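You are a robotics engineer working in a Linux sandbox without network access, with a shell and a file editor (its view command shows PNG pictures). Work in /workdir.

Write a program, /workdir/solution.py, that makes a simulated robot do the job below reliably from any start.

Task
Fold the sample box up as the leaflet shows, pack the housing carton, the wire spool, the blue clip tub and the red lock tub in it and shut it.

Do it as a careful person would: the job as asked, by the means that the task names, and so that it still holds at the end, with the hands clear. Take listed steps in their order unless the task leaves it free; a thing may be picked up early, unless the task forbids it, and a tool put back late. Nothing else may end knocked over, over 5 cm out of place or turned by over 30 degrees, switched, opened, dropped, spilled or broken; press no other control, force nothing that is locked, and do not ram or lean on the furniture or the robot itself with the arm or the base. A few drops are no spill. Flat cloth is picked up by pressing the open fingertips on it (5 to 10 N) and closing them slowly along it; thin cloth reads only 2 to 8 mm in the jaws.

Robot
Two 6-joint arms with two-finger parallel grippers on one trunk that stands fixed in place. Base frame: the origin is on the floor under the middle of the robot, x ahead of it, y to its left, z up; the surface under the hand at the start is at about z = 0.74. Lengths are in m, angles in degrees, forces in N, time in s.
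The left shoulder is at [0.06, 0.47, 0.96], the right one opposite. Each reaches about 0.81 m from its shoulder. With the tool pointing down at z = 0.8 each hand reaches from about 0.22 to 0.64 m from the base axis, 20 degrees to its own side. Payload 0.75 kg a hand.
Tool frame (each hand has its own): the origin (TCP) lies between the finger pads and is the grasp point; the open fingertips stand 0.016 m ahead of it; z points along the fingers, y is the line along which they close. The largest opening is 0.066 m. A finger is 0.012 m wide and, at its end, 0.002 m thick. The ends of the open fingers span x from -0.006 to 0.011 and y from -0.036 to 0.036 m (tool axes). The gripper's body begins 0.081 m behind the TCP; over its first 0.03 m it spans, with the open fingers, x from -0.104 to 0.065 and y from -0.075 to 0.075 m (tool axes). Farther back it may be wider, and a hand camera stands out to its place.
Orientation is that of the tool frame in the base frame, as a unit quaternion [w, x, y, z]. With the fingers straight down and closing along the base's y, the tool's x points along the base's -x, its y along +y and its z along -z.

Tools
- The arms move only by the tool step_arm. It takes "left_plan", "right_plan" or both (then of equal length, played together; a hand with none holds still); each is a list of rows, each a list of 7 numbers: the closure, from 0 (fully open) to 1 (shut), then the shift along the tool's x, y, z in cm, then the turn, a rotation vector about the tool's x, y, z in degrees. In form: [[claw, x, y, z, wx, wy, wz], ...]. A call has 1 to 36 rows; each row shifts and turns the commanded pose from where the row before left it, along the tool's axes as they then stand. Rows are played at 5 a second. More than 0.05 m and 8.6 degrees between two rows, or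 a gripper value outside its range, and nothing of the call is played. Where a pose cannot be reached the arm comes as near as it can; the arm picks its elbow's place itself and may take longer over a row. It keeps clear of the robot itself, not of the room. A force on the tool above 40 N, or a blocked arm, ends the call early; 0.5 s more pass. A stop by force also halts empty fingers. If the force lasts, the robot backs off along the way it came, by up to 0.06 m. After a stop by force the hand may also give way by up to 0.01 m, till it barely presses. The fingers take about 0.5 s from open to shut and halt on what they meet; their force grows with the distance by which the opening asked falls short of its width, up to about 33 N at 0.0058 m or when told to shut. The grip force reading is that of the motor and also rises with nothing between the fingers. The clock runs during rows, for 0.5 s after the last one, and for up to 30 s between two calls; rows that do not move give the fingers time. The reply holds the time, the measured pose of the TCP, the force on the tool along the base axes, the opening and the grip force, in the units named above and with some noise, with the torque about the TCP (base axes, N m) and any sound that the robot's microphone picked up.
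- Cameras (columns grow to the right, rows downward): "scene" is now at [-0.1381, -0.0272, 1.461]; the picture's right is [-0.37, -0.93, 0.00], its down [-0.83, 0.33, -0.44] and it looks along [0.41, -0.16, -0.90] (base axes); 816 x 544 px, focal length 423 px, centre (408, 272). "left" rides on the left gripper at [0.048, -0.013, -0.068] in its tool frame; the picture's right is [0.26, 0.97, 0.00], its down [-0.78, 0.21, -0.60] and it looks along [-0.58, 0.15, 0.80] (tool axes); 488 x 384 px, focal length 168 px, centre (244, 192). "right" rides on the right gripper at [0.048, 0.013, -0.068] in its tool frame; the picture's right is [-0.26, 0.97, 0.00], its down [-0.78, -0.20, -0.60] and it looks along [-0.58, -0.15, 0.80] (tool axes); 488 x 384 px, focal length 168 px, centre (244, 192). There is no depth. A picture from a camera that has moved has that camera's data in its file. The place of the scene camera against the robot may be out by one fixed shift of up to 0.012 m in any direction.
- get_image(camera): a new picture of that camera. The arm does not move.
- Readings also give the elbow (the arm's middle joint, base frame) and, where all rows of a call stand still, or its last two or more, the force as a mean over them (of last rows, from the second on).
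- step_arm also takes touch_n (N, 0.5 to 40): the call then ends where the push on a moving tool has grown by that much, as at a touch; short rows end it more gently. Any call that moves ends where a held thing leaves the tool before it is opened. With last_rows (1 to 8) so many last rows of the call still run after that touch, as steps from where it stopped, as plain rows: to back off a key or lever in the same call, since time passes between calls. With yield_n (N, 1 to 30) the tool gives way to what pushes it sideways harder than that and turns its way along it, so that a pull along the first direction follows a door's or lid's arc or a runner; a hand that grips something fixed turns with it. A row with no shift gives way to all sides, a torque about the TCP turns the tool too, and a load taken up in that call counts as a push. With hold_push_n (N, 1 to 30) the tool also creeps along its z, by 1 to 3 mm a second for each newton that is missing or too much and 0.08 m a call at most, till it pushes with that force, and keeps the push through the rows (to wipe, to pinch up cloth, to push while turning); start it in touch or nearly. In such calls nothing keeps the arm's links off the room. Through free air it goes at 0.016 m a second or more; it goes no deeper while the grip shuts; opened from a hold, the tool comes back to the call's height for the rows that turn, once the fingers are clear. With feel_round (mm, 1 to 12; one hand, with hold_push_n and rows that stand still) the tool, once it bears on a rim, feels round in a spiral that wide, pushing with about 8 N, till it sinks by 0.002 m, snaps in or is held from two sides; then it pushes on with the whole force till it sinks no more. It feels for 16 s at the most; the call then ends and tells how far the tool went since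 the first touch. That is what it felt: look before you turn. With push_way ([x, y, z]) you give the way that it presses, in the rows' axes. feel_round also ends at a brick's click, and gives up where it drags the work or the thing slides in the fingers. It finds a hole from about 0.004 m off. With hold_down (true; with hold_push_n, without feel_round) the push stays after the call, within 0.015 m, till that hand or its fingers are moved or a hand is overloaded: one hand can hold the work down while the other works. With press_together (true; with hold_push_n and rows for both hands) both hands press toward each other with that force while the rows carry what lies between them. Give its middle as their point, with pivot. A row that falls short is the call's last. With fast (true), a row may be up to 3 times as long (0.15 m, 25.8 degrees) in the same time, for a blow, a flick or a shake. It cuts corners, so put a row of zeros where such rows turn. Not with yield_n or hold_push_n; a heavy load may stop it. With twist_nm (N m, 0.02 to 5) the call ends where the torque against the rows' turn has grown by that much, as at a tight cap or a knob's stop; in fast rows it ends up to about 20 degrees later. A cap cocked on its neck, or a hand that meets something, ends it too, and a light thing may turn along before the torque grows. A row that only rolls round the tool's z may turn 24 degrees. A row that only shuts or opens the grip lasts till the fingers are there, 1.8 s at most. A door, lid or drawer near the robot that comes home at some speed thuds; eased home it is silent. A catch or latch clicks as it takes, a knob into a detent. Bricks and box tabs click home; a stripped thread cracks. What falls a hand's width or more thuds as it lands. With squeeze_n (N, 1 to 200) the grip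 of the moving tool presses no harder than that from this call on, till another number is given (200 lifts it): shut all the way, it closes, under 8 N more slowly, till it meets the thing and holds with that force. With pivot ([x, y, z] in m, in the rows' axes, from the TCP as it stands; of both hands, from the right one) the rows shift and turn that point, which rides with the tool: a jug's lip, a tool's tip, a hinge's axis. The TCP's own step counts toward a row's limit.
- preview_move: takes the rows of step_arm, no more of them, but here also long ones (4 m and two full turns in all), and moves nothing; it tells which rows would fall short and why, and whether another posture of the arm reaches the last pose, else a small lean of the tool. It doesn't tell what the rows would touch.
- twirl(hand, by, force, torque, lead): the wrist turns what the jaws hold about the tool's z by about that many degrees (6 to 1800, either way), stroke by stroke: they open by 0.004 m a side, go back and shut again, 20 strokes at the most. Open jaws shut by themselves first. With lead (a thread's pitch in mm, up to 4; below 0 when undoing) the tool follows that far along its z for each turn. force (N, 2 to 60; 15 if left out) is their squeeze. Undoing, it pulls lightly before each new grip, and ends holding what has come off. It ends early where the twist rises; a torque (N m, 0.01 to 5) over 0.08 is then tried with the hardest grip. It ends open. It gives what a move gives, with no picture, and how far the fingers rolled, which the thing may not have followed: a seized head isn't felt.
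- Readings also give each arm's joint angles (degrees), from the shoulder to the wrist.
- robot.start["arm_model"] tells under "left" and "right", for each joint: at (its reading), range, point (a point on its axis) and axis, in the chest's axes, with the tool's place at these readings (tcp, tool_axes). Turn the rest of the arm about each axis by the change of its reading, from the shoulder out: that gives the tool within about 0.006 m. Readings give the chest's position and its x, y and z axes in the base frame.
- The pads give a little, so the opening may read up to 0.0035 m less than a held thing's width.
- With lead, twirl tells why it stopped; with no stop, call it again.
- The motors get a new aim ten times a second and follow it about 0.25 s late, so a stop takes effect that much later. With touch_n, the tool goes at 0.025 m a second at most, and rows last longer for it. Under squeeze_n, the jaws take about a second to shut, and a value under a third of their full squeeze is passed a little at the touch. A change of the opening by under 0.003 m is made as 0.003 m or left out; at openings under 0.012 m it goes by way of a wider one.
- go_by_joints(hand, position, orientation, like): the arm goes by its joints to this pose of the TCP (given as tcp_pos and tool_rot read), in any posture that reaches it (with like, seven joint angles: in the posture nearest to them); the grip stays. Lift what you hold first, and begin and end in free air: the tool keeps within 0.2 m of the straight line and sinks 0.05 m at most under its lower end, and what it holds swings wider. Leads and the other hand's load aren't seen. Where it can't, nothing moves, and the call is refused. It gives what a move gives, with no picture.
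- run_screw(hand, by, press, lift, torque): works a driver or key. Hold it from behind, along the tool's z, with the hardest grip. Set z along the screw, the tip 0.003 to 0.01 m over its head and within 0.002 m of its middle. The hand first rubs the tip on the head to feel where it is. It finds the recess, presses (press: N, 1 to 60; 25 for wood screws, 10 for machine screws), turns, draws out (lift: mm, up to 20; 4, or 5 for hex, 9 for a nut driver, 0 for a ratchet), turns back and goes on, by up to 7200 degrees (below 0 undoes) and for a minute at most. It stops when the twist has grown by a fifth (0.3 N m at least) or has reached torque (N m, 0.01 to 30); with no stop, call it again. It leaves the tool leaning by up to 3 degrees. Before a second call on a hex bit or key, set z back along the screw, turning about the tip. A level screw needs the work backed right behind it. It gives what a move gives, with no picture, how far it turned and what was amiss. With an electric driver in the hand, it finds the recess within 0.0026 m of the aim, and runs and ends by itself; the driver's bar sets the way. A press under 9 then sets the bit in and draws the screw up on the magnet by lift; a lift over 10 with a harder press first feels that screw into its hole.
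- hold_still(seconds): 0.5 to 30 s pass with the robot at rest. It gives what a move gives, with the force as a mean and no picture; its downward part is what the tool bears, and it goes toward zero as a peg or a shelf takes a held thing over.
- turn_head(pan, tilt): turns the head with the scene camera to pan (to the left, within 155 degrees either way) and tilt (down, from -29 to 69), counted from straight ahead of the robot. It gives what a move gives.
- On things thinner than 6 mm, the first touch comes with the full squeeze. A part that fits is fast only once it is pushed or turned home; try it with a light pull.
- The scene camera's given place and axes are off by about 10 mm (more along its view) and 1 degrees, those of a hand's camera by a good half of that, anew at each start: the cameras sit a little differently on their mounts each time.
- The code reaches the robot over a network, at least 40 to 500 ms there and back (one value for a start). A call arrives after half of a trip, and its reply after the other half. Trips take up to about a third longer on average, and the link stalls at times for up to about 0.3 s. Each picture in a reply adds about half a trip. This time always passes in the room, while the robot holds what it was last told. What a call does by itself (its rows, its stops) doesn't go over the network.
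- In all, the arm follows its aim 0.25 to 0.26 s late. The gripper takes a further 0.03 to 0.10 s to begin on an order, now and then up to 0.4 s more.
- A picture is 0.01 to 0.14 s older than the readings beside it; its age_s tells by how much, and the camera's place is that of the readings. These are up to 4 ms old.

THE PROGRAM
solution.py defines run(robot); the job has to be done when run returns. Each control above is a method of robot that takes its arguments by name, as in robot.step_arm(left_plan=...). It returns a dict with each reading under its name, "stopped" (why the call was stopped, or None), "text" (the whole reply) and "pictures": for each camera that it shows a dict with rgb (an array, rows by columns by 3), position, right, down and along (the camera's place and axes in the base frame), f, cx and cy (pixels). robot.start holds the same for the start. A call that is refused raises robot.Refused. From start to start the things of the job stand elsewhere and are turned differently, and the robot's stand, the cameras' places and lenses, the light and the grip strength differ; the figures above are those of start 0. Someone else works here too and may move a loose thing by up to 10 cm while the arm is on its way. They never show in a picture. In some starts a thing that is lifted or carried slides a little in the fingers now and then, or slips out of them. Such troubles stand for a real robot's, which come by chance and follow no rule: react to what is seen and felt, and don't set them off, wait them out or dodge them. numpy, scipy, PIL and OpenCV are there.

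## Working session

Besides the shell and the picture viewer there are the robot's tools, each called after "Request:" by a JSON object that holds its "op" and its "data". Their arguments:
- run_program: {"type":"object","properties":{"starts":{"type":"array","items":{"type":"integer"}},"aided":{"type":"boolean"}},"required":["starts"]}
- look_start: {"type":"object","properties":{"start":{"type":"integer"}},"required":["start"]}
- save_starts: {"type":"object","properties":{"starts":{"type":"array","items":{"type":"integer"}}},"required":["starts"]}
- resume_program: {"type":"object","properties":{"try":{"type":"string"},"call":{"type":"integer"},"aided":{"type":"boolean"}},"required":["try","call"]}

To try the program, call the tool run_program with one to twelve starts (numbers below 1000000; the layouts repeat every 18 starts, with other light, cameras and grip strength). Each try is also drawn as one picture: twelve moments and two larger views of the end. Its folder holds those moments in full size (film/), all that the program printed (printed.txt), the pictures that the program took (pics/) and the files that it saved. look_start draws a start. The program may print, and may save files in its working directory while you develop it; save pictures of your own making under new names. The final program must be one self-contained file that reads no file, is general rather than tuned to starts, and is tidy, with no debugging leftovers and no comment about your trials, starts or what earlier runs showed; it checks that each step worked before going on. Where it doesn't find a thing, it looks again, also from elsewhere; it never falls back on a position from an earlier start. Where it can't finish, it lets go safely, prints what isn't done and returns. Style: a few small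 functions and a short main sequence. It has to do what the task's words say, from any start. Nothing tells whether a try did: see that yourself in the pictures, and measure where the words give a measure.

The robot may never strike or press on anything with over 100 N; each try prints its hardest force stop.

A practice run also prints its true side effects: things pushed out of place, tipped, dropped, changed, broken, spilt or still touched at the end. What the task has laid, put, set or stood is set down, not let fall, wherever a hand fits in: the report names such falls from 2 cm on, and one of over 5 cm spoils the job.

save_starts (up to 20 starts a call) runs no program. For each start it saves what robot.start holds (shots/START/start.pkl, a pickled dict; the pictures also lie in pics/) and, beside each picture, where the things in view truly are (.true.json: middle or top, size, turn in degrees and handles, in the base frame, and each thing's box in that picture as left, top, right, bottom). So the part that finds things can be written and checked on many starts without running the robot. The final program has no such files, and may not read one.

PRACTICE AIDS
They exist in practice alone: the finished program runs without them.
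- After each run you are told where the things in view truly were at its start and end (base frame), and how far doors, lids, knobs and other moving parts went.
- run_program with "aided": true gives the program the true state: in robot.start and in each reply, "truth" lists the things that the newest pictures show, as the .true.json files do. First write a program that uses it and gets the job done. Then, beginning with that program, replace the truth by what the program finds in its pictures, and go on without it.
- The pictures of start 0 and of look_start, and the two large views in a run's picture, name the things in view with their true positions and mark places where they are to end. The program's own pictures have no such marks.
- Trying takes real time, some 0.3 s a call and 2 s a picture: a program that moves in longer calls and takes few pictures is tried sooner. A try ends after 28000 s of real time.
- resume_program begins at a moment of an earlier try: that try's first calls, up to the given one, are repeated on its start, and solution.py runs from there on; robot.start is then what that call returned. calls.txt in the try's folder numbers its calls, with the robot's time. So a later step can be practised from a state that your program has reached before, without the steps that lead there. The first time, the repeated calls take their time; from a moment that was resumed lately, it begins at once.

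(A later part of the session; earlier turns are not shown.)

View /workdir/v/a.png

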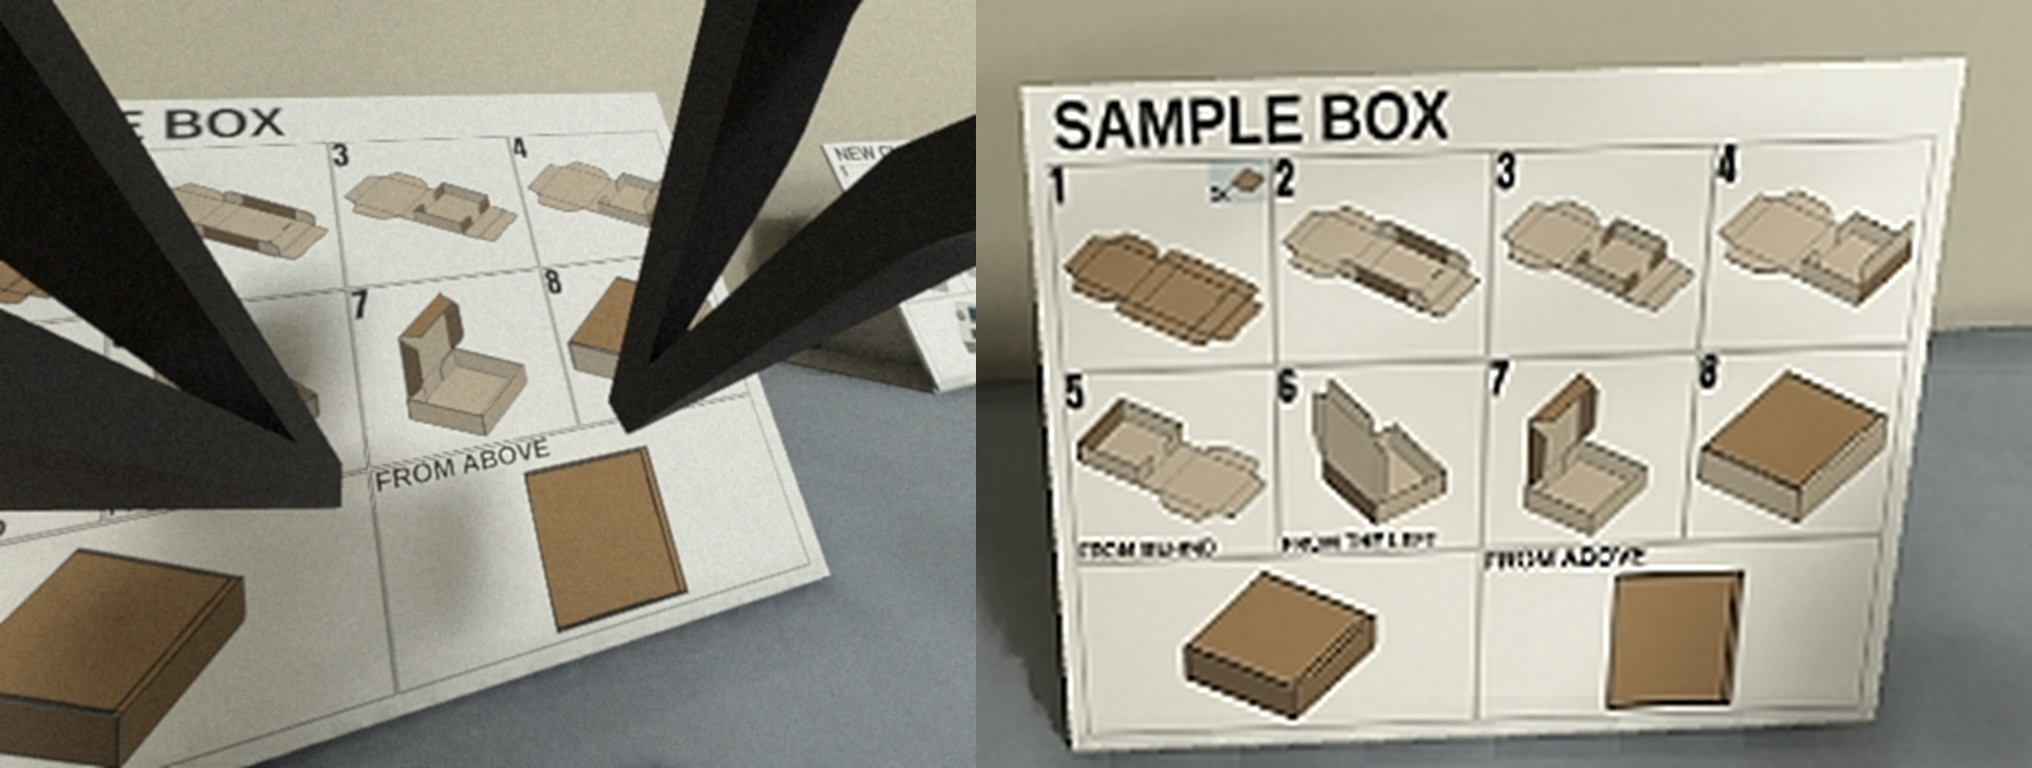

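```bash
cd /workdir; python3 - <<'E'
import json,glob,numpy as np,collections
acc=collections.defaultdict(lambda: collections.defaultdict(list))
for i in range(18):
    d={}
    for c in ('scene','left','right'):
        for x in json.load(open(f'shots/{i}/pics/000_{c}.true.json'))['things']: d.setdefault(x['name'],x)
    b=d['sample box']; c=np.array(b['centre'][:2]); a=np.radians(b['yaw']+180)
    R=np.array([[np.cos(a),-np.sin(a)],[np.sin(a),np.cos(a)]])
    for n,x in d.items():
        if n.startswith('sample box '):
            for k in ('centre','pivot','top'):
                if k in x: acc[n][k].append(R.T@(np.array(x[k][:2])-c))
            if 'handles' in x: acc[n]['h'].append(R.T@(np.array(x['handles'][0][:2])-c))
    print(i,'box',c,round(np.degrees(a+np.pi)%360-180),{n:x['centre'] for n,x in d.items() if n in('black test lead','leaflet','orange t-shirt','lead tester')}, [n for n in d if not any(s in n for s in('sample','lead','tub','spool','carton','leaflet','shirt'))])
    if 'leaflet' in d: lf=d['leaflet']
for n in sorted(acc):
    print(n,{k:(np.round(np.mean(v,0)*1000,1).tolist(),len(v)) for k,v in acc[n].items()})
print(lf)
E
python3 -c "import mujoco" ; python3 -c "import numba"; python3 -c "import matplotlib"; which gcc g++ cc; python3 -V
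```

```text
0 box [ 0.339 -0.216] 13 {'black test lead': [0.348, 0.229, 0.743]} []
1 box [ 0.337 -0.103] 8 {'black test lead': [0.348, 0.329, 0.743]} []
2 box [ 0.5   -0.327] -41 {'black test lead': [0.448, 0.229, 0.743]} []
3 box [ 0.35  -0.116] 22 {'black test lead': [0.348, 0.329, 0.743]} []
4 box [ 0.421 -0.126] -21 {} []
5 box [ 0.419 -0.222] -15 {'black test lead': [0.348, 0.329, 0.743]} []
6 box [ 0.395 -0.155] 27 {'black test lead': [0.398, 0.379, 0.743]} []
7 box [ 0.517 -0.185] 0 {'black test lead': [0.348, 0.329, 0.743]} []
8 box [ 0.437 -0.083] -24 {} []
9 box [ 0.444 -0.294] -35 {'black test lead': [0.298, 0.279, 0.743]} []
10 box [ 0.303 -0.068] 21 {'leaflet': [0.605, -0.282, 0.873]} []
11 box [ 0.38  -0.273] -31 {'black test lead': [0.298, 0.279, 0.743]} []
12 box [ 0.366 -0.006] 1 {} []
13 box [ 0.341 -0.224] -18 {'black test lead': [0.348, 0.279, 0.743]} []
14 box [ 0.377 -0.211] -35 {'black test lead': [0.348, 0.279, 0.743]} []
15 box [ 0.397 -0.085] -26 {'black test lead': [0.398, 0.429, 0.743]} []
16 box [ 0.439 -0.238] 1 {'black test lead': [0.398, 0.229, 0.743]} []
17 box [ 0.405 -0.088] 13 {} []
sample box back wall {'centre': ([0.4, -105.2], 15), 'pivot': ([0.4, -81.7], 15)}
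sample box front wall {'centre': ([-0.1, 105.1], 17), 'pivot': ([-0.0, 81.5], 17)}
sample box inner wall {'centre': ([-0.2, 158.3], 14), 'pivot': ([-0.2, 135.3], 14), 'h': ([-0.2, 173.5], 14)}
sample box inside {'top': ([0.0, -1.8], 18)}
sample box left back ear {'centre': ([110.2, -103.9], 3), 'pivot': ([110.9, -77.2], 3), 'h': ([100.8, -124.4], 3)}
sample box left front ear {'centre': ([110.3, 107.0], 6), 'pivot': ([111.0, 78.3], 6), 'h': ([100.7, 130.0], 6)}
sample box left lid wing {'centre': ([101.5, -207.1], 1), 'pivot': ([83.3, -204.4], 1), 'h': ([114.3, -218.5], 1)}
sample box left side {'centre': ([110.4, -0.0], 11), 'pivot': ([86.8, 0.2], 11)}
sample box lid {'centre': ([0.6, -205.1], 3), 'pivot': ([0.2, -128.6], 3)}
sample box lid flap {'centre': ([1.4, -300.5], 1), 'pivot': ([1.3, -281.2], 1), 'h': ([2.1, -312.5], 1)}
sample box right back ear {'centre': ([-109.6, -105.1], 15), 'pivot': ([-110.5, -78.6], 15), 'h': ([-105.4, -125.1], 15)}
sample box right front ear {'centre': ([-110.1, 107.1], 16), 'pivot': ([-110.9, 77.8], 16), 'h': ([-105.9, 129.8], 16)}
sample box right lid wing {'centre': ([-100.1, -208.5], 6), 'pivot': ([-81.9, -205.4], 6), 'h': ([-113.1, -219.2], 6)}
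sample box right side {'centre': ([-110.2, -0.3], 17), 'pivot': ([-86.4, -0.4], 17)}
sample box wall top {'centre': ([0.0, 132.1], 16), 'pivot': ([-0.0, 128.5], 16)}
{'name': 'leaflet', 'centre': [0.605, -0.282, 0.873], 'size': [0.42, 0.193, 0.265], 'yaw': -96.0, 'tilt': 0, 'foot_top_z': [0.74, 1.005], 'box': [352, 110, 514, 234]}
Python 3.13.15Traceback (most recent call last):
  File "<string>", line 1, in <module>
    import numba
ModuleNotFoundError: No module named 'numba'
Traceback (most recent call last):
  File "<string>", line 1, in <module>
    import matplotlib
ModuleNotFoundError: No module named 'matplotlib'
which: no gcc in (/usr/local/sbin:/usr/local/bin:/usr/sbin:/usr/bin:/sbin:/bin)
which: no g++ in (/usr/local/sbin:/usr/local/bin:/usr/sbin:/usr/bin:/sbin:/bin)
which: no cc in (/usr/local/sbin:/usr/local/bin:/usr/sbin:/usr/bin:/sbin:/bin)
```

```bash
cd /workdir; python3 -c "import mujoco; print(mujoco.__version__)"; python3 -c "import torch"; python3 -c "import sklearn"; python3 -c "import skimage"
```

```text
3.10.0Traceback (most recent call last):
  File "<string>", line 1, in <module>
    import torch
ModuleNotFoundError: No module named 'torch'
Traceback (most recent call last):
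  File "<string>", line 1, in <module>
    import sklearn
ModuleNotFoundError: No module named 'sklearn'
Traceback (most recent call last):
  File "<string>", line 1, in <module>
    import skimage
ModuleNotFoundError: No module named 'skimage'
```

```bash
cd /workdir/runs/002_start12; grep -E "^time|^right_(tcp|tool|cont|joint)|stop|short|allow|^[a-z ]{30}" printed.txt | tail -42 | cut -c1-200
```

```text
right_joint angles: [-6.2, -13.6, 0.0, 117.7, 0.2, 77.5, -6.2]
dict_keys(['stopped', 'text', 'taken', 'truth', 'pictures'])
time: 5.2
right_tcp_pos: [0.3307, -0.4991, 0.9928]
right_tool_rot: [-0.013, 0.001, 1.0, 0.002]
right_contact_force: [11.3, -0.3, 2.0]
right_joint angles: [-6.3, -13.7, 0.0, 117.8, 0.2, 77.5, -6.3]
time: 7.1
right_tcp_pos: [0.4961, -0.2058, 0.8837]
right_tool_rot: [0.312, 0.002, 0.95, -0.007]
right_contact_force: [-10.6, -8.8, 2.0]
right_joint angles: [40.1, 22.2, 0.0, 102.6, -43.9, 34.5, 72.6]
time: 8.6
right_tcp_pos: [0.4979, -0.1038, 0.8826]
right_tool_rot: [0.316, -0.003, 0.949, -0.005]
right_contact_force: [-10.5, -13.0, 0.1]
right_joint angles: [49.1, 34.0, 0.0, 82.2, -39.9, 45.6, 72.6]
time: 10.4
right_tcp_pos: [0.4985, -0.0031, 0.8808]
right_tool_rot: [0.319, -0.001, 0.948, -0.008]
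right_contact_force: [-13.6, -22.4, -0.1]
right_joint angles: [55.9, 51.9, 0.0, 49.2, -35.2, 61.6, 68.1]
time: 11.9
right_tcp_pos: [0.4626, -0.0011, 0.9042]
right_tool_rot: [0.309, -0.007, 0.951, -0.019]
right_contact_force: [13.9, 20.8, -1.6]
right_joint angles: [59.0, 46.8, 0.0, 53.9, -35.0, 65.1, 69.3]
right joints allow a turn about the tool's z of: [100.0, -240.0]
dict_keys(['stopped', 'text', 'time', 'left_tcp_pos', 'left_tool_rot', 'left_contact_force', 'left_moment', 'left_opening', 'left_grasp_force', 'left_joint angles', 'left_elbow', 'right_tcp_pos', 'rig
time: 13.6
right_tcp_pos: [0.4622, -0.0014, 0.9042]
right_tool_rot: [0.309, -0.006, 0.951, -0.019]
right_contact_force: [11.5, 19.1, -3.4]
right_joint angles: [59.0, 46.7, 0.0, 54.1, -35.0, 65.1, 69.3]
right joints allow a turn about the tool's z of: [100.0, -240.0]
time: 14.8
right_tcp_pos: [0.4621, -0.0015, 0.9045]
right_tool_rot: [0.309, -0.006, 0.951, -0.019]
right_contact_force: [11.6, 18.0, -3.5]
right_joint angles: [59.0, 46.7, 0.0, 54.1, -35.0, 65.1, 69.3]
right joints allow a turn about the tool's z of: [100.0, -240.0]
right hand would fall short: row 2 (row 2: joint 2 at its end (1 is at the shoulder); short by 0.449 m and 0.0 degrees; no clear posture reaches the last pose from here)
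```

```bash
mkdir -p /workdir/dev; cd /workdir/dev; cat > kin.py <<'E'
import numpy as np, pickle
from scipy.spatial.transform import Rotation as Ro
def quat(R):
    q=Ro.from_matrix(R).as_quat(); return [float(q[3]),float(q[0]),float(q[1]),float(q[2])]
def qmat(q): return Ro.from_quat([q[1],q[2],q[3],q[0]]).as_matrix()
def rv(v): return Ro.from_rotvec(v).as_matrix()
def logR(R): return Ro.from_matrix(R).as_rotvec()
def Rz(d): return rv([0,0,np.radians(d)])
def frame(z,y):
    z=np.array(z,float); z/=np.linalg.norm(z); y=np.array(y,float); y-=z*(y@z); y/=np.linalg.norm(y)
    return np.c_[np.cross(y,z),y,z]
DOWN=frame([0,0,-1],[0,1,0])
J6=[0,1,3,4,5,6]
class Kin:
    def __init__(s,m):
        s.at=np.radians(m['at'])[J6]; s.P=np.array(m['point'])[J6]+[0,0,0.96]; s.A=np.array(m['axis'])[J6]
        s.A/=np.linalg.norm(s.A,axis=1)[:,None]
        s.p=np.array(m['tcp'])+[0,0,.96]; s.R=Ro.from_matrix(np.array(m['tool_axes']).T).as_matrix(); s.rng=np.radians(m['range'])[J6]
    def fk(s,q,jac=False):
        R=np.eye(3); t=np.zeros(3); P=[];A=[]
        for i in range(6):
            P.append(R@s.P[i]+t); A.append(R@s.A[i])
            r=rv(s.A[i]*(q[i]-s.at[i])); t=t+R@(s.P[i]-r@s.P[i]); R=R@r
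        p=R@s.p+t; Rt=R@s.R
        if not jac: return p,Rt
        P=np.array(P);A=np.array(A)
        return p,Rt,np.r_[np.cross(A,p-P).T,A.T],P,A
    def ik(s,p,R,q):
        q=np.array(q,float)
        for _ in range(60):
            pp,RR,J,_,_=s.fk(q,True); e=np.r_[p-pp,logR(R@RR.T)]
            if np.linalg.norm(e)<1e-6: break
            d=np.linalg.solve(J.T@J+1e-6*np.eye(6),J.T@e); q+=d*min(1,0.3/np.abs(d).max())
        return q,np.linalg.norm(e)
E
cat > e1.py <<'E'
LOG=[]
def rows(p,R,p1,R1,claw,sp=0.02,sr=6):
    n=int(max(1,np.ceil(np.linalg.norm(p1-p)/sp),np.ceil(np.degrees(np.linalg.norm(logR(R.T@R1)))/sr)))
    w=logR(R.T@R1)/n; out=[]
    for i in range(n):
        out.append([claw,*(100*(R.T@(p1-p))/n),*np.degrees(w)]); R=R@rv(w)
    return [[float(x) for x in r] for r in out]
def run(robot):
    rng=np.random.default_rng(0)
    robot.go_by_joints(hand='left',position=[0.3,0.42,1.1],orientation=quat(DOWN))
    for h,s in (('right',-1),('left',1)):
        p=np.array([0.33,s*0.1,0.9]); R=DOWN
        r=robot.go_by_joints(hand=h,position=p.tolist(),orientation=quat(R)); LOG.append((h,p,R,r))
        for k in range(10):
            c=np.array([rng.uniform(.25,.42),s*rng.uniform(0.02,.25),rng.uniform(.83,.88)])
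            Rc=rv(np.r_[rng.uniform(-.5,.5,2),0])@Rz(rng.uniform(-80,80))@DOWN
            for j in range(7):
                if j==0: p1,R1=c,Rc
                elif j==1: p1,R1=p,R
                else:
                    a=[0,0,.003,.01,.02,.02,.01][j]
                    p1=p+rng.normal(size=3)*a*[1,1,.6]; R1=rv(rng.normal(size=3)*a*3)@R
                rr=rows(p,R,p1,R1,0)
                r=robot.step_arm(**{h+'_plan':rr}); p,R=p1,R1; LOG.append((h,p,R,r))
                if r['stopped']: print(r['stopped'])
        robot.go_by_joints(hand=h,position=[0.3,s*0.42,1.1],orientation=quat(DOWN))
    pickle.dump((robot.start['arm_model'],LOG),open('log.pkl','wb'))
E
cat kin.py e1.py > ../solution.py
```

```text
(no output)
```

Request:
{"op": "run_program", "data": {"starts": [12]}}

```text
start 12: the program ran to its end; ended at 189 s after 145 calls; force stops 0; side effects: none; picture: runs/003_start12/film.png
truly, at the start (base frame, m): sample box middle [0.366, -0.006, 0.741], turned -179.0 degrees; housing carton middle [0.53, 0.3, 0.751], turned 135.0 degrees; sample box inside top [0.366, -0.008, 0.743], turned -179.0 degrees; wire spool middle [0.487, 0.207, 0.751], turned -156.0 degrees; blue clip tub middle [0.384, 0.23, 0.751], turned -55.0 degrees; red lock tub middle [0.291, 0.22, 0.751], turned -56.0 degrees; sample box right side middle [0.256, -0.009, 0.741], turned to 0.0 degrees (shut 90.0, open 0.0); sample box right back ear middle [0.259, -0.113, 0.741], turned to 0.0 degrees (shut 90.0, open 0.0); black lead plug middle [0.417, 0.406, 0.746], turned -90.0 degrees; sample box back wall middle [0.368, -0.111, 0.741], turned to -0.0 degrees (shut 90.0, open 0.0); sample box right front ear middle [0.253, 0.099, 0.741], turned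 to -0.0 degrees (shut 90.0, open 0.0); black lead plug middle [0.417, 0.452, 0.746], turned -90.0 degrees; sample box front wall middle [0.363, 0.099, 0.741], turned to -0.0 degrees (shut 90.0, open 0.0); sample box wall top middle [0.363, 0.126, 0.741], turned to -0.0 degrees (shut 90.0, open 0.0); red lead plug middle [0.417, 0.504, 0.746], turned -90.0 degrees; sample box inner wall middle [0.362, 0.153, 0.741], turned to 0.0 degrees (shut 90.0, open 0.0)
truly, at the end (base frame, m): sample box middle [0.366, -0.006, 0.741], turned -179.0 degrees; housing carton middle [0.53, 0.3, 0.751], turned 135.0 degrees; sample box inside top [0.366, -0.008, 0.743], turned -179.0 degrees; wire spool middle [0.487, 0.207, 0.751], turned -156.0 degrees; blue clip tub middle [0.384, 0.23, 0.751], turned -55.0 degrees; red lock tub middle [0.291, 0.22, 0.751], turned -56.0 degrees; black test lead middle [0.298, 0.429, 0.743]; orange t-shirt middle [0.361, -0.549, 0.77], its own corners (two of the hem, then the upper outer ends) [[0.307, -0.567, 0.741], [0.319, -0.504, 0.741], [0.348, -0.453, 0.741], [0.407, -0.571, 0.745]], the middle of its top edge [0.35, -0.496, 0.771], 21% lying open; black lead plug middle [0.417, 0.406, 0.746], turned -90.0 degrees; black lead plug middle [0.417, 0.452, 0.746], turned -90.0 degrees; red test lead middle [0.298, 0.527, 0.743]; red lead plug middle [0.417, 0.504, 0.746], turned -90.0 degrees; sample box lid flap middle [0.373, -0.307, 0.741], turned to 0.0 degrees (shut 90.0, open 0.0); red lead plug middle [0.417, 0.55, 0.746], turned -90.0 degrees; sample box right lid wing middle [0.271, -0.217, 0.741], turned to 0.0 degrees (shut 90.0, open 0.0); green lead plug middle [0.417, 0.602, 0.746], turned -90.0 degrees
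truly, parts that move: sample box right side turns from 90 (shut) to 0 (open) degrees: 0 at the start, 0 to 0 on the way, 0 at the end; sample box right back ear turns from 90 (shut) to 0 (open) degrees: 0 at the start, 0 to 0 on the way, 0 at the end; sample box back wall turns from 90 (shut) to 0 (open) degrees: -0 at the start, -0 to -0 on the way, -0 at the end; sample box right front ear turns from 90 (shut) to 0 (open) degrees: -0 at the start, -0 to -0 on the way, -0 at the end; sample box front wall turns from 90 (shut) to 0 (open) degrees: -0 at the start, -0 to -0 on the way, -0 at the end; sample box wall top turns from 90 (shut) to 0 (open) degrees: -0 at the start, -0 to -0 on the way, -0 at the end; sample box inner wall turns from 90 (shut) to 0 (open) degrees: 0 at the start, 0 to 0 on the way, 0 at the end; sample box left side turns from 90 (shut) to 0 (open) degrees: 0 at the start, 0 to 0 on the way, 0 at the end
```

```bash
cd /workdir/dev; ls ../runs; cat > a1.py <<'E'
from kin import *
import sys,glob
m,L=pickle.load(open(sorted(glob.glob('../runs/*/log.pkl'))[-1],'rb'))
np.set_printoptions(precision=1,suppress=True,linewidth=200)
K={h:Kin(m[h]) for h in ('left','right')}
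qp=None
for h,p,R,r in L[:36]:
    q=np.radians(r[h+'_joint angles'])[J6]; pm=np.array(r[h+'_tcp_pos']); Rm=qmat(r[h+'_tool_rot'])
    qm,_=K[h].ik(pm,Rm,q); qc,e=K[h].ik(p,R,q)
    if qp is None: qp=qc
    print(h[0],(pm-p)*1000,'fk',(K[h].fk(q)[0]-pm)*1000,'dq',np.degrees(qc-qp),'err',np.array2string(np.degrees(q-qc),precision=2),r[h+'_contact_force'])
    qp=qc
E
python3 a1.py
```

```text
002_start12
003_start12
r [ -2.9  -1.4 -20. ] fk [-0.1 -0.5 -0.5] dq [0. 0. 0. 0. 0. 0.] err [ 0.22  2.74 -0.28 -0.14  0.41  0.48] [9.8, 15.5, -2.5]
r [-2.  -3.7 -5.1] fk [ 0.2 -0.1  0.3] dq [ -0.6  42.1 -58.5  -2.4  49.4 -67.1] err [-0.18 -0.65  2.52  0.25 -1.05  0.6 ] [-16.3, -22.9, 1.5]
r [-1.8 -3.6 -5.4] fk [ 0.  -0.1  0.1] dq [ 0.  0. -0. -0.  0. -0.] err [-0.18 -0.55  2.42  0.25 -1.05  0.6 ] [-15.5, -21.7, 1.9]
r [-0.3 -2.3  4.8] fk [ 0.3 -0.3 -0.1] dq [ 0.   5.  -9.7 -0.8  5.  -0.2] err [-0.23 -2.75  4.57  0.2  -1.93  0.31] [-21.3, -30.0, 5.3]
r [ -2.6  -5.5 -23.5] fk [-0.1  0.1 -0.4] dq [ 2.  -8.5 18.6  0.5 -9.5  3.6] err [-0.04  3.23 -0.76 -0.15  0.21 -0.28] [17.4, 25.4, -5.5]
r [-0.4 -4.4 -6.2] fk [-0.2  0.3  0. ] dq [ 0.5  2.5 -6.4  0.3 -1.2 -0.9] err [-0.11  0.67  0.28 -0.27  0.34  0.18] [-15.5, -22.8, 2.4]
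r [-10.5  -2.    6.9] fk [0.  0.6 0.1] dq [-0.3  4.8 -7.2 -3.5  4.  -1. ] err [ 0.2  -0.98  0.    1.8  -0.41  0.51] [-9.2, -13.1, 5.9]
r [-13.5  -9.5 -21. ] fk [ 0.5  0.  -0.1] dq [ 0.5  1.5 -3.1  0.5  1.1 -0.4] err [-0.05 -4.88 14.34  2.08 -7.87  1.01] [17.0, 25.8, -4.0]
r [-13.5  -5.2 -14.7] fk [0.4 0.2 0.4] dq [-12.4 -55.6  85.    2.  -50.5  85.8] err [-0.26  0.25  2.99  2.17 -1.89 -1.32] [9.7, 9.8, -2.7]
r [-13.9  -5.9 -14.7] fk [-0.3 -0.1 -0.1] dq [-0. -0.  0.  0. -0.  0.] err [-0.26  0.15  3.29  2.17 -1.99 -1.32] [10.4, 10.3, -3.8]
r [-15.3  -7.7 -12.2] fk [-0.   0.3 -0.3] dq [-0.3  1.  -1.7  0.2  1.2 -1.5] err [-0.18 -0.89  4.26  1.93 -2.7  -0.73] [-4.8, -4.2, -5.3]
r [-13.2  -6.3  -4.6] fk [ 0.5  0.1 -0. ] dq [ 0.4  4.3 -7.  -1.6  4.2 -0.2] err [-0.39 -2.06  4.19  2.05 -2.59 -0.66] [-9.4, -9.5, -1.0]
r [-10.1  -6.8 -12.3] fk [-0.1 -0.1  0.2] dq [ 3.7 -5.1  6.6 -0.5 -5.5  6.8] err [-0.51  0.08  2.6   1.88 -1.3  -1.02] [10.8, 11.0, -2.4]
r [ -9.8  -4.  -11.8] fk [-0.4  0.  -0. ] dq [-1.3 -4.4  2.3 -0.3  4.1 -0.6] err [-0.22 -0.12  2.74  1.75 -1.91 -0.81] [9.0, 10.8, -3.6]
r [-11.2  -7.9  -3.5] fk [-0.6 -0.2 -0.7] dq [ 1.   4.9 -7.5 -2.4  5.5  0.3] err [-0.6  -2.41  4.27  1.99 -2.54 -0.73] [-8.5, -10.1, -0.5]
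r [-10.8  -1.8  -2.1] fk [-0.2 -0.1  0.1] dq [  -6.9   -1.1   13.     9.2  -15.3 -118.1] err [-0.05 -1.37  2.65  1.98 -1.55 -0.96] [3.3, 2.0, 4.1]
r [-11.4  -2.8  -2.9] fk [-0.1  0.1  0.1] dq [-0. -0.  0.  0. -0. -0.] err [-0.15 -1.37  2.85  2.08 -1.65 -1.16] [3.0, 3.6, 3.9]
r [-11.1  -2.5  -3.5] fk [ 0.3 -0.2  0.2] dq [ 0.1 -0.3  0.4  1.  -0.7 -0.3] err [-0.2  -1.07  2.54  2.04 -1.35 -1.1 ] [3.8, 4.7, 2.9]
r [-11.5  -1.5  -5.1] fk [ 0.4 -0.2  0.3] dq [-1.5 -0.5  2.6  1.2 -1.9 -4.6] err [-0.05 -0.61  2.29  2.07 -1.24 -1.08] [5.3, 4.4, 1.8]
r [-11.5  -7.   -9. ] fk [0.  0.2 0.3] dq [ 3.7 -0.6  1.6  4.9 -6.   2.7] err [-0.39  0.06  2.36  1.97 -0.76 -1.77] [9.3, 8.4, -2.8]
r [-15.2  -9.5  -7.3] fk [ 0.3  0.1 -0.1] dq [ 4.2  1.1 -2.6 -5.6 -1.4 12.5] err [-0.42 -0.96  3.46  2.67 -1.19 -1.9 ] [-3.1, -4.8, -1.3]
r [-13.8  -6.4  -1.8] fk [-0.  -0.2 -0.3] dq [ 0.5  2.9 -4.4 -0.3  3.8  3. ] err [-0.04 -2.18  4.11  2.24 -2.48 -1.13] [-8.2, -10.3, 0.5]
r [-11.3  -5.1  -1.2] fk [-0.3 -0.2 -0.2] dq [  9.9   8.9 -12.8  -6.4  31.1 162.2] err [ 0.31 -1.83  3.31  1.44 -1.92 -0.75] [-7.9, -11.1, 0.4]
r [-11.4  -4.8  -1.2] fk [ 0.1 -0.   0. ] dq [-0.  0. -0. -0.  0.  0.] err [ 0.31 -1.83  3.21  1.44 -1.92 -0.65] [-7.9, -10.6, -0.1]
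r [-11.3  -5.7  -1.3] fk [-0.1 -0.   0.1] dq [-0.   0.4 -0.7  0.2  1.  -0.6] err [ 0.22 -2.01  3.5   1.47 -2.12 -0.34] [-7.0, -11.0, 0.4]
r [-11.6  -6.8  -1.6] fk [ 0.  -0.5  0.1] dq [-1.   1.1 -3.6  1.5  1.3  0.7] err [ 0.2  -2.35  4.15  1.25 -2.53 -0.76] [-8.4, -10.7, 0.6]
r [-12.5  -5.1  -8. ] fk [-0.1 -0.1 -0.2] dq [-1.1 -1.6  6.1  0.1 -6.2  2.9] err [ 0.43 -0.62  3.15  1.42 -2.22 -0.92] [6.4, 10.0, -1.9]
r [-11.3  -7.7 -11.2] fk [ 0.2 -0.3  0.2] dq [ 2.4 -4.1  4.7  1.7 -4.5 -2.3] err [ 0.03  0.03  2.96  1.47 -1.93 -0.08] [8.3, 12.1, -4.7]
r [-14.7  -8.5  -0.9] fk [0.1 0.2 0.4] dq [-1.3  3.3 -2.8  0.7 -1.9 -2.7] err [ 0.35 -2.23  4.06  1.63 -1.92 -0.68] [-7.9, -9.7, 2.4]
r [-12.8  -7.7  -2.6] fk [ 0.  -0.3 -0.3] dq [ -8.1  40.4 -83.   10.7  36.6  -4.7] err [-0.03  0.09  0.    1.82 -0.48  0.33] [-9.3, -10.3, -0.5]
r [-12.7  -7.6   1.2] fk [-0.   0.  -0.1] dq [-0.   0.2 -0.4  0.   0.2  0. ] err [-0.03 -0.3  -0.    1.9  -0.38  0.29] [-11.6, -12.7, 2.8]
r [-10.2  -8.3   1.8] fk [ 0.2 -0.   0.1] dq [ 0.4  1.2 -2.4 -0.   0.7  0.9] err [-0.27 -0.39  0.    1.81 -0.41  0.07] [1.2, 0.6, 3.9]
r [-16.9 -11.3 -25.6] fk [-0.1  0.6  0. ] dq [-0.8 -3.9  6.6 -0.7 -4.5  2.8] err [-0.01 -5.97 17.38  1.21 -8.44 -1.89] [18.5, 21.6, -1.9]
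r [-13.5  -9.   -2.3] fk [ 0.1 -0.4 -0.5] dq [-2.3  0.6  1.9  3.1  2.8 -1.8] err [-0.06  0.09  0.    1.65 -0.3   0.24] [-16.7, -16.8, -0.9]
r [-12.9 -12.1 -21.6] fk [ 0.5 -0.3 -0. ] dq [-3.6  0.8 -4.8  4.8  5.3 -1.7] err [ -0.49  -8.06  20.75  -0.26 -10.26  -3.76] [23.3, 20.8, -0.7]
r [-12.2 -13.4  -6.7] fk [-0.4  0.3  0.1] dq [  0.4  10.8 -22.9  -1.1  10.6   1.4] err [ -0.73 -19.33  40.09  -0.79 -19.52  -5.89] [-18.6, -16.8, -2.8]
```

```bash
cd /workdir/dev; cat > e2.py <<'E'
LOG=[]
def rel(p,R,p1,R1,claw):
    return [claw]+[float(x) for x in np.r_[100*(R.T@(p1-p)),np.degrees(logR(R.T@R1))]]
def run(robot):
    rng=np.random.default_rng(0)
    K={h:Kin(robot.start['arm_model'][h]) for h in ('left','right')}
    S={}
    for h,s in (('left',1),('right',-1)):
        p=np.array([0.3,s*0.3,1.0]); R=DOWN
        r=robot.go_by_joints(hand=h,position=p.tolist(),orientation=quat(R))
        S[h]=[p,R,K[h].ik(p,R,np.radians(r[h+'_joint angles'])[J6])[0]]
    def goq(Q):
        n=int(max(np.ceil(np.degrees(np.abs(Q[h]-S[h][2])).sum()/8.0) for h in Q)); n=max(n,3)
        plan={h:[] for h in Q}
        for h in Q:
            q0=S[h][2]
            for i in range(1,n+1):
                p1,R1=K[h].fk(q0+(Q[h]-q0)*i/n); plan[h].append(rel(S[h][0],S[h][1],p1,R1,0)); S[h][:2]=p1,R1
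            S[h][2]=Q[h]
        for i in range(0,n,36):
            r=robot.step_arm(**{h+'_plan':plan[h][i:i+36] for h in Q})
        if r['stopped']: print(r['stopped'])
        LOG.append(({h:S[h][2].copy() for h in S},r)); return r
    for k in range(8):
        Q={}
        for h,s in (('left',1),('right',-1)):
            near=(k%2==0)==(h=='right')
            c=np.array([rng.uniform(.28,.42),s*(rng.uniform(0.0,.12) if near else rng.uniform(.25,.3)),rng.uniform(.86,.9) if near else .97])
            d=c[:2]-[0.06,s*.47]; a=np.degrees(np.arctan2(d[1],d[0]))
            Rc=Rz(a)@rv([0,-rng.uniform(.3,.7),0])@rv([rng.uniform(-.3,.3),0,0])@Rz(-a+rng.uniform(-60,60))@DOWN
            Q[h],e=K[h].ik(c,Rc,S[h][2]); print(h,c,np.degrees(Q[h]).round(),e)
        goq(Q)
        for j in range(5):
            amp=np.radians([1.5,2.5,4,4,4,6])*(1 if j<4 else .2)
            r=goq({h:Q[h]+amp*rng.choice([-1,1],6) for h in Q})
            if j in (0,3):
                h='right' if k%2==0 else 'left'
                LOG[-1][1]['pic']=(h,robot.get_image(camera=h)['pictures'][h])
    pickle.dump((robot.start['arm_model'],LOG),open('log.pkl','wb'))
E
cat kin.py e2.py > ../solution.py
```

```text
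(no output)
```

Request:
{"op": "run_program", "data": {"starts": [12,17]}}

```text
start 12: the program ran to its end; ended at 108 s after 66 calls; force stops 0; side effects: none; picture: runs/004_start12/film.png
truly, at the start (base frame, m): sample box middle [0.366, -0.006, 0.741], turned -179.0 degrees; housing carton middle [0.53, 0.3, 0.751], turned 135.0 degrees; sample box inside top [0.366, -0.008, 0.743], turned -179.0 degrees; wire spool middle [0.487, 0.207, 0.751], turned -156.0 degrees; blue clip tub middle [0.384, 0.23, 0.751], turned -55.0 degrees; red lock tub middle [0.291, 0.22, 0.751], turned -56.0 degrees; sample box right side middle [0.256, -0.009, 0.741], turned to 0.0 degrees (shut 90.0, open 0.0); sample box right back ear middle [0.259, -0.113, 0.741], turned to 0.0 degrees (shut 90.0, open 0.0); black lead plug middle [0.417, 0.406, 0.746], turned -90.0 degrees; sample box back wall middle [0.368, -0.111, 0.741], turned to -0.0 degrees (shut 90.0, open 0.0); sample box right front ear middle [0.253, 0.099, 0.741], turned to -0.0 degrees (shut 90.0, open 0.0); black lead plug middle [0.417, 0.452, 0.746], turned -90.0 degrees; sample box front wall middle [0.363, 0.099, 0.741], turned to -0.0 degrees (shut 90.0, open 0.0); sample box wall top middle [0.363, 0.126, 0.741], turned to -0.0 degrees (shut 90.0, open 0.0); red lead plug middle [0.417, 0.504, 0.746], turned -90.0 degrees; sample box inner wall middle [0.362, 0.153, 0.741], turned to 0.0 degrees (shut 90.0, open 0.0)
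truly, at the end (base frame, m): sample box middle [0.366, -0.006, 0.741], turned -179.0 degrees; housing carton middle [0.53, 0.3, 0.751], turned 135.0 degrees; sample box inside top [0.366, -0.008, 0.743], turned -179.0 degrees; wire spool middle [0.487, 0.207, 0.751], turned -156.0 degrees; blue clip tub middle [0.384, 0.23, 0.751], turned -55.0 degrees; red lock tub middle [0.291, 0.22, 0.751], turned -56.0 degrees; sample box front wall middle [0.363, 0.099, 0.741], turned to -0.0 degrees (shut 90.0, open 0.0); sample box wall top middle [0.363, 0.126, 0.741], turned to -0.0 degrees (shut 90.0, open 0.0); sample box inner wall middle [0.362, 0.153, 0.741], turned to 0.0 degrees (shut 90.0, open 0.0); sample box left front ear middle [0.473, 0.104, 0.741], turned to -0.0 degrees (shut 90.0, open 0.0); sample box left side middle [0.476, -0.003, 0.741], turned to 0.0 degrees (shut 90.0, open 0.0); sample box right front ear middle [0.253, 0.099, 0.741], turned to -0.0 degrees (shut 90.0, open 0.0); sample box right side middle [0.256, -0.009, 0.741], turned to 0.0 degrees (shut 90.0, open 0.0); sample box lid flap middle [0.373, -0.307, 0.741], turned to 0.0 degrees (shut 90.0, open 0.0); sample box back wall middle [0.368, -0.111, 0.741], turned to -0.0 degrees (shut 90.0, open 0.0); sample box lid middle [0.371, -0.211, 0.741], turned to 0.0 degrees (shut 90.0, open 0.0)
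truly, parts that move: sample box right side turns from 90 (shut) to 0 (open) degrees: 0 at the start, 0 to 0 on the way, 0 at the end; sample box right back ear turns from 90 (shut) to 0 (open) degrees: 0 at the start, 0 to 0 on the way, 0 at the end; sample box back wall turns from 90 (shut) to 0 (open) degrees: -0 at the start, -0 to -0 on the way, -0 at the end; sample box right front ear turns from 90 (shut) to 0 (open) degrees: -0 at the start, -0 to -0 on the way, -0 at the end; sample box front wall turns from 90 (shut) to 0 (open) degrees: -0 at the start, -0 to -0 on the way, -0 at the end; sample box wall top turns from 90 (shut) to 0 (open) degrees: -0 at the start, -0 to -0 on the way, -0 at the end; sample box inner wall turns from 90 (shut) to 0 (open) degrees: 0 at the start, 0 to 0 on the way, 0 at the end; sample box left side turns from 90 (shut) to 0 (open) degrees: 0 at the start, 0 to 0 on the way, 0 at the end
left [0.36917464 0.26348934 0.97      ] [ 23.  -4. 116.  24.  56.  47.] 1.2898038641208886e-09
right [ 0.40778578 -0.07279629  0.88917986] [ 42.  24.  96.  32.  36. -22.] 2.7012489591552085e-08
left [0.32506171 0.071316   0.87351645] [ 63.  19. 107. -31.  33.  56.] 1.2658368104705286e-09
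right [ 0.3672462  -0.25420077  0.97      ] [ 28. -12. 129.  29.  31.  35.] 1.1943069378683593e-09
left [0.3541037  0.28928929 0.97      ] [ 38. -15. 128. -16.  42.  75.] 2.4271972277792136e-08
right [ 0.41048836 -0.01379192  0.8891606 ] [46. 30. 91. 44. 30. 66.] 9.368288635304271e-09
left [0.35871246 0.03106375 0.86966703] [ 51.  24. 104.  39.  19. -31.] 1.627237035110791e-08
right [ 0.32036631 -0.27930615  0.97      ] [ 27. -20. 134.  24.  40.   2.] 5.971211801962074e-08
left [0.38859677 0.26544287 0.97      ] [ 40.  -5. 117. -21.  48. 100.] 2.2156006602927117e-11
right [ 0.35149891 -0.04131549  0.89979669] [ 61.  23.  94. -20.  42.  30.] 2.467235313931697e-09
left [0.36431348 0.11549077 0.86289061] [ 54.  17. 113. -26.  24.  39.] 6.44486975225953e-11
right [ 0.33432934 -0.25314477  0.97      ] [ 50. -15. 132. -34.  38.  89.] 4.068043284433624e-08
left [0.37171695 0.29568454 0.97      ] [ 37.  -8. 119. -17.  53.  33.] 1.4278008759217758e-07
right [ 0.32557639 -0.11928321  0.89124762] [ 54.   9. 118.  -8.  25.  16.] 1.8731119010560173e-10
left [0.38747132 0.06848217 0.86375381] [44. 26. 97. 31. 36. 16.] 5.335362271472695e-10
right [ 0.33999555 -0.27118687  0.97      ] [ 46. -16. 131. -29.  40.  15.] 5.613727655629863e-08

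start 17: the program ran to its end; ended at 113 s after 66 calls; force stops 0; side effects: none; picture: runs/004_start17/film.png
truly, at the start (base frame, m): sample box middle [0.405, -0.088, 0.741], turned -167.0 degrees; housing carton middle [0.526, 0.156, 0.751], turned 96.0 degrees; sample box inside top [0.406, -0.09, 0.743], turned -167.0 degrees; wire spool middle [0.642, 0.203, 0.751], turned 96.0 degrees; blue clip tub middle [0.338, 0.178, 0.751], turned 103.0 degrees; red lock tub middle [0.302, 0.339, 0.751], turned -3.0 degrees; sample box right side middle [0.298, -0.113, 0.741], turned to 0.0 degrees (shut 90.0, open 0.0); sample box front wall middle [0.381, 0.014, 0.741], turned to -0.0 degrees (shut 90.0, open 0.0); sample box right front ear middle [0.274, -0.009, 0.741], turned to -0.0 degrees (shut 90.0, open 0.0); sample box wall top middle [0.375, 0.041, 0.741], turned to -0.0 degrees (shut 90.0, open 0.0); sample box inner wall middle [0.369, 0.066, 0.741], turned to 0.0 degrees (shut 90.0, open 0.0); sample box back wall middle [0.43, -0.19, 0.741], turned to -0.0 degrees (shut 90.0, open 0.0); sample box right back ear middle [0.323, -0.215, 0.741], turned to 0.0 degrees (shut 90.0, open 0.0); sample box left side middle [0.513, -0.063, 0.741], turned to 0.0 degrees (shut 90.0, open 0.0); sample box left front ear middle [0.488, 0.042, 0.741], turned to -0.0 degrees (shut 90.0, open 0.0); black lead plug middle [0.467, 0.406, 0.746], turned -90.0 degrees
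truly, at the end (base frame, m): sample box middle [0.405, -0.088, 0.741], turned -167.0 degrees; housing carton middle [0.526, 0.156, 0.751], turned 96.0 degrees; sample box inside top [0.406, -0.09, 0.743], turned -167.0 degrees; wire spool middle [0.642, 0.203, 0.751], turned 96.0 degrees; blue clip tub middle [0.338, 0.178, 0.751], turned 103.0 degrees; red lock tub middle [0.302, 0.339, 0.751], turned -3.0 degrees; sample box inner wall middle [0.369, 0.066, 0.741], turned to 0.0 degrees (shut 90.0, open 0.0); sample box wall top middle [0.375, 0.041, 0.741], turned to -0.0 degrees (shut 90.0, open 0.0); sample box front wall middle [0.381, 0.014, 0.741], turned to -0.0 degrees (shut 90.0, open 0.0); sample box left front ear middle [0.488, 0.042, 0.741], turned to -0.0 degrees (shut 90.0, open 0.0); sample box right front ear middle [0.274, -0.009, 0.741], turned to -0.0 degrees (shut 90.0, open 0.0); sample box left side middle [0.513, -0.063, 0.741], turned to 0.0 degrees (shut 90.0, open 0.0); sample box right lid wing middle [0.356, -0.314, 0.741], turned to 0.0 degrees (shut 90.0, open 0.0); sample box right side middle [0.298, -0.113, 0.741], turned to 0.0 degrees (shut 90.0, open 0.0); sample box right back ear middle [0.323, -0.215, 0.741], turned to 0.0 degrees (shut 90.0, open 0.0); sample box lid middle [0.453, -0.288, 0.741], turned to 0.0 degrees (shut 90.0, open 0.0)
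truly, parts that move: sample box right side turns from 90 (shut) to 0 (open) degrees: 0 at the start, 0 to 0 on the way, 0 at the end; sample box front wall turns from 90 (shut) to 0 (open) degrees: -0 at the start, -0 to -0 on the way, -0 at the end; sample box right front ear turns from 90 (shut) to 0 (open) degrees: -0 at the start, -0 to -0 on the way, -0 at the end; sample box wall top turns from 90 (shut) to 0 (open) degrees: -0 at the start, -0 to -0 on the way, -0 at the end; sample box inner wall turns from 90 (shut) to 0 (open) degrees: 0 at the start, 0 to 0 on the way, 0 at the end; sample box back wall turns from 90 (shut) to 0 (open) degrees: -0 at the start, -0 to -0 on the way, -0 at the end; sample box right back ear turns from 90 (shut) to 0 (open) degrees: 0 at the start, 0 to 0 on the way, 0 at the end; sample box left side turns from 90 (shut) to 0 (open) degrees: 0 at the start, 0 to 0 on the way, 0 at the end
left [0.36917464 0.26348934 0.97      ] [ 23.  -4. 116.  24.  56.  47.] 1.2855557843918448e-09
right [ 0.40778578 -0.07279629  0.88917986] [ 42.  24.  96.  32.  36. -22.] 2.7021630951408728e-08
left [0.32506171 0.071316   0.87351645] [ 63.  19. 107. -31.  33.  56.] 1.2740976811728937e-09
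right [ 0.3672462  -0.25420077  0.97      ] [ 28. -12. 129.  29.  31.  35.] 1.1793941998697436e-09
left [0.3541037  0.28928929 0.97      ] [ 38. -15. 128. -16.  42.  75.] 2.4267736938503957e-08
right [ 0.41048836 -0.01379192  0.8891606 ] [46. 30. 91. 44. 30. 66.] 9.382968800895619e-09
left [0.35871246 0.03106375 0.86966703] [ 51.  24. 104.  39.  19. -31.] 1.655032134924887e-08
right [ 0.32036631 -0.27930615  0.97      ] [ 27. -20. 134.  24.  41.   2.] 5.8583828999630924e-08
left [0.38859677 0.26544287 0.97      ] [ 40.  -5. 117. -21.  48. 100.] 2.2240244703449474e-11
right [ 0.35149891 -0.04131549  0.89979669] [ 61.  23.  94. -20.  42.  30.] 2.485855589867059e-09
left [0.36431348 0.11549077 0.86289061] [ 54.  17. 113. -26.  24.  39.] 6.289145750655806e-11
right [ 0.33432934 -0.25314477  0.97      ] [ 50. -15. 132. -34.  38.  89.] 4.053791695307002e-08
left [0.37171695 0.29568454 0.97      ] [ 37.  -8. 119. -18.  53.  33.] 1.4312763492648668e-07
right [ 0.32557639 -0.11928321  0.89124762] [ 54.   9. 118.  -8.  25.  16.] 1.863311327895749e-10
left [0.38747132 0.06848217 0.86375381] [44. 26. 97. 31. 36. 16.] 5.337414406834306e-10
right [ 0.33999555 -0.27118687  0.97      ] [ 46. -16. 131. -29.  40.  15.] 5.616461814905026e-08
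```

```bash
cd /workdir/runs; ls -la --time-style=full-iso 00[45]*/log.pkl 00[45]*/solution.py; tail -1 004*/calls.txt; cat 004*/printed.txt
```

```text
-rw-r--r-- 1 agent agent 9108279 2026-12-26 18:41:01.783789138 +0000 004_start12/log.pkl
-rw-r--r-- 1 agent agent    3570 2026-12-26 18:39:43.133479987 +0000 004_start12/solution.py
-rw-r--r-- 1 agent agent 9108351 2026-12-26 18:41:03.583789214 +0000 004_start17/log.pkl
-rw-r--r-- 1 agent agent    3570 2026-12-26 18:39:42.401946654 +0000 004_start17/solution.py
left [0.36917464 0.26348934 0.97      ] [ 23.  -4. 116.  24.  56.  47.] 1.2898038641208886e-09
right [ 0.40778578 -0.07279629  0.88917986] [ 42.  24.  96.  32.  36. -22.] 2.7012489591552085e-08
left [0.32506171 0.071316   0.87351645] [ 63.  19. 107. -31.  33.  56.] 1.2658368104705286e-09
right [ 0.3672462  -0.25420077  0.97      ] [ 28. -12. 129.  29.  31.  35.] 1.1943069378683593e-09
left [0.3541037  0.28928929 0.97      ] [ 38. -15. 128. -16.  42.  75.] 2.4271972277792136e-08
right [ 0.41048836 -0.01379192  0.8891606 ] [46. 30. 91. 44. 30. 66.] 9.368288635304271e-09
left [0.35871246 0.03106375 0.86966703] [ 51.  24. 104.  39.  19. -31.] 1.627237035110791e-08
right [ 0.32036631 -0.27930615  0.97      ] [ 27. -20. 134.  24.  40.   2.] 5.971211801962074e-08
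left [0.38859677 0.26544287 0.97      ] [ 40.  -5. 117. -21.  48. 100.] 2.2156006602927117e-11
right [ 0.35149891 -0.04131549  0.89979669] [ 61.  23.  94. -20.  42.  30.] 2.467235313931697e-09
left [0.36431348 0.11549077 0.86289061] [ 54.  17. 113. -26.  24.  39.] 6.44486975225953e-11
right [ 0.33432934 -0.25314477  0.97      ] [ 50. -15. 132. -34.  38.  89.] 4.068043284433624e-08
left [0.37171695 0.29568454 0.97      ] [ 37.  -8. 119. -17.  53.  33.] 1.4278008759217758e-07
right [ 0.32557639 -0.11928321  0.89124762] [ 54.   9. 118.  -8.  25.  16.] 1.8731119010560173e-10
left [0.38747132 0.06848217 0.86375381] [44. 26. 97. 31. 36. 16.] 5.335362271472695e-10
right [ 0.33999555 -0.27118687  0.97      ] [ 46. -16. 131. -29.  40.  15.] 5.613727655629863e-08
left [0.36917464 0.26348934 0.97      ] [ 23.  -4. 116.  24.  56.  47.] 1.2855557843918448e-09
right [ 0.40778578 -0.07279629  0.88917986] [ 42.  24.  96.  32.  36. -22.] 2.7021630951408728e-08
left [0.32506171 0.071316   0.87351645] [ 63.  19. 107. -31.  33.  56.] 1.2740976811728937e-09
right [ 0.3672462  -0.25420077  0.97      ] [ 28. -12. 129.  29.  31.  35.] 1.1793941998697436e-09
left [0.3541037  0.28928929 0.97      ] [ 38. -15. 128. -16.  42.  75.] 2.4267736938503957e-08
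right [ 0.41048836 -0.01379192  0.8891606 ] [46. 30. 91. 44. 30. 66.] 9.382968800895619e-09
left [0.35871246 0.03106375 0.86966703] [ 51.  24. 104.  39.  19. -31.] 1.655032134924887e-08
right [ 0.32036631 -0.27930615  0.97      ] [ 27. -20. 134.  24.  41.   2.] 5.8583828999630924e-08
left [0.38859677 0.26544287 0.97      ] [ 40.  -5. 117. -21.  48. 100.] 2.2240244703449474e-11
right [ 0.35149891 -0.04131549  0.89979669] [ 61.  23.  94. -20.  42.  30.] 2.485855589867059e-09
left [0.36431348 0.11549077 0.86289061] [ 54.  17. 113. -26.  24.  39.] 6.289145750655806e-11
right [ 0.33432934 -0.25314477  0.97      ] [ 50. -15. 132. -34.  38.  89.] 4.053791695307002e-08
left [0.37171695 0.29568454 0.97      ] [ 37.  -8. 119. -18.  53.  33.] 1.4312763492648668e-07
right [ 0.32557639 -0.11928321  0.89124762] [ 54.   9. 118.  -8.  25.  16.] 1.863311327895749e-10
left [0.38747132 0.06848217 0.86375381] [44. 26. 97. 31. 36. 16.] 5.337414406834306e-10
right [ 0.33999555 -0.27118687  0.97      ] [ 46. -16. 131. -29.  40.  15.] 5.616461814905026e-08tail: option used in invalid context -- 1
```

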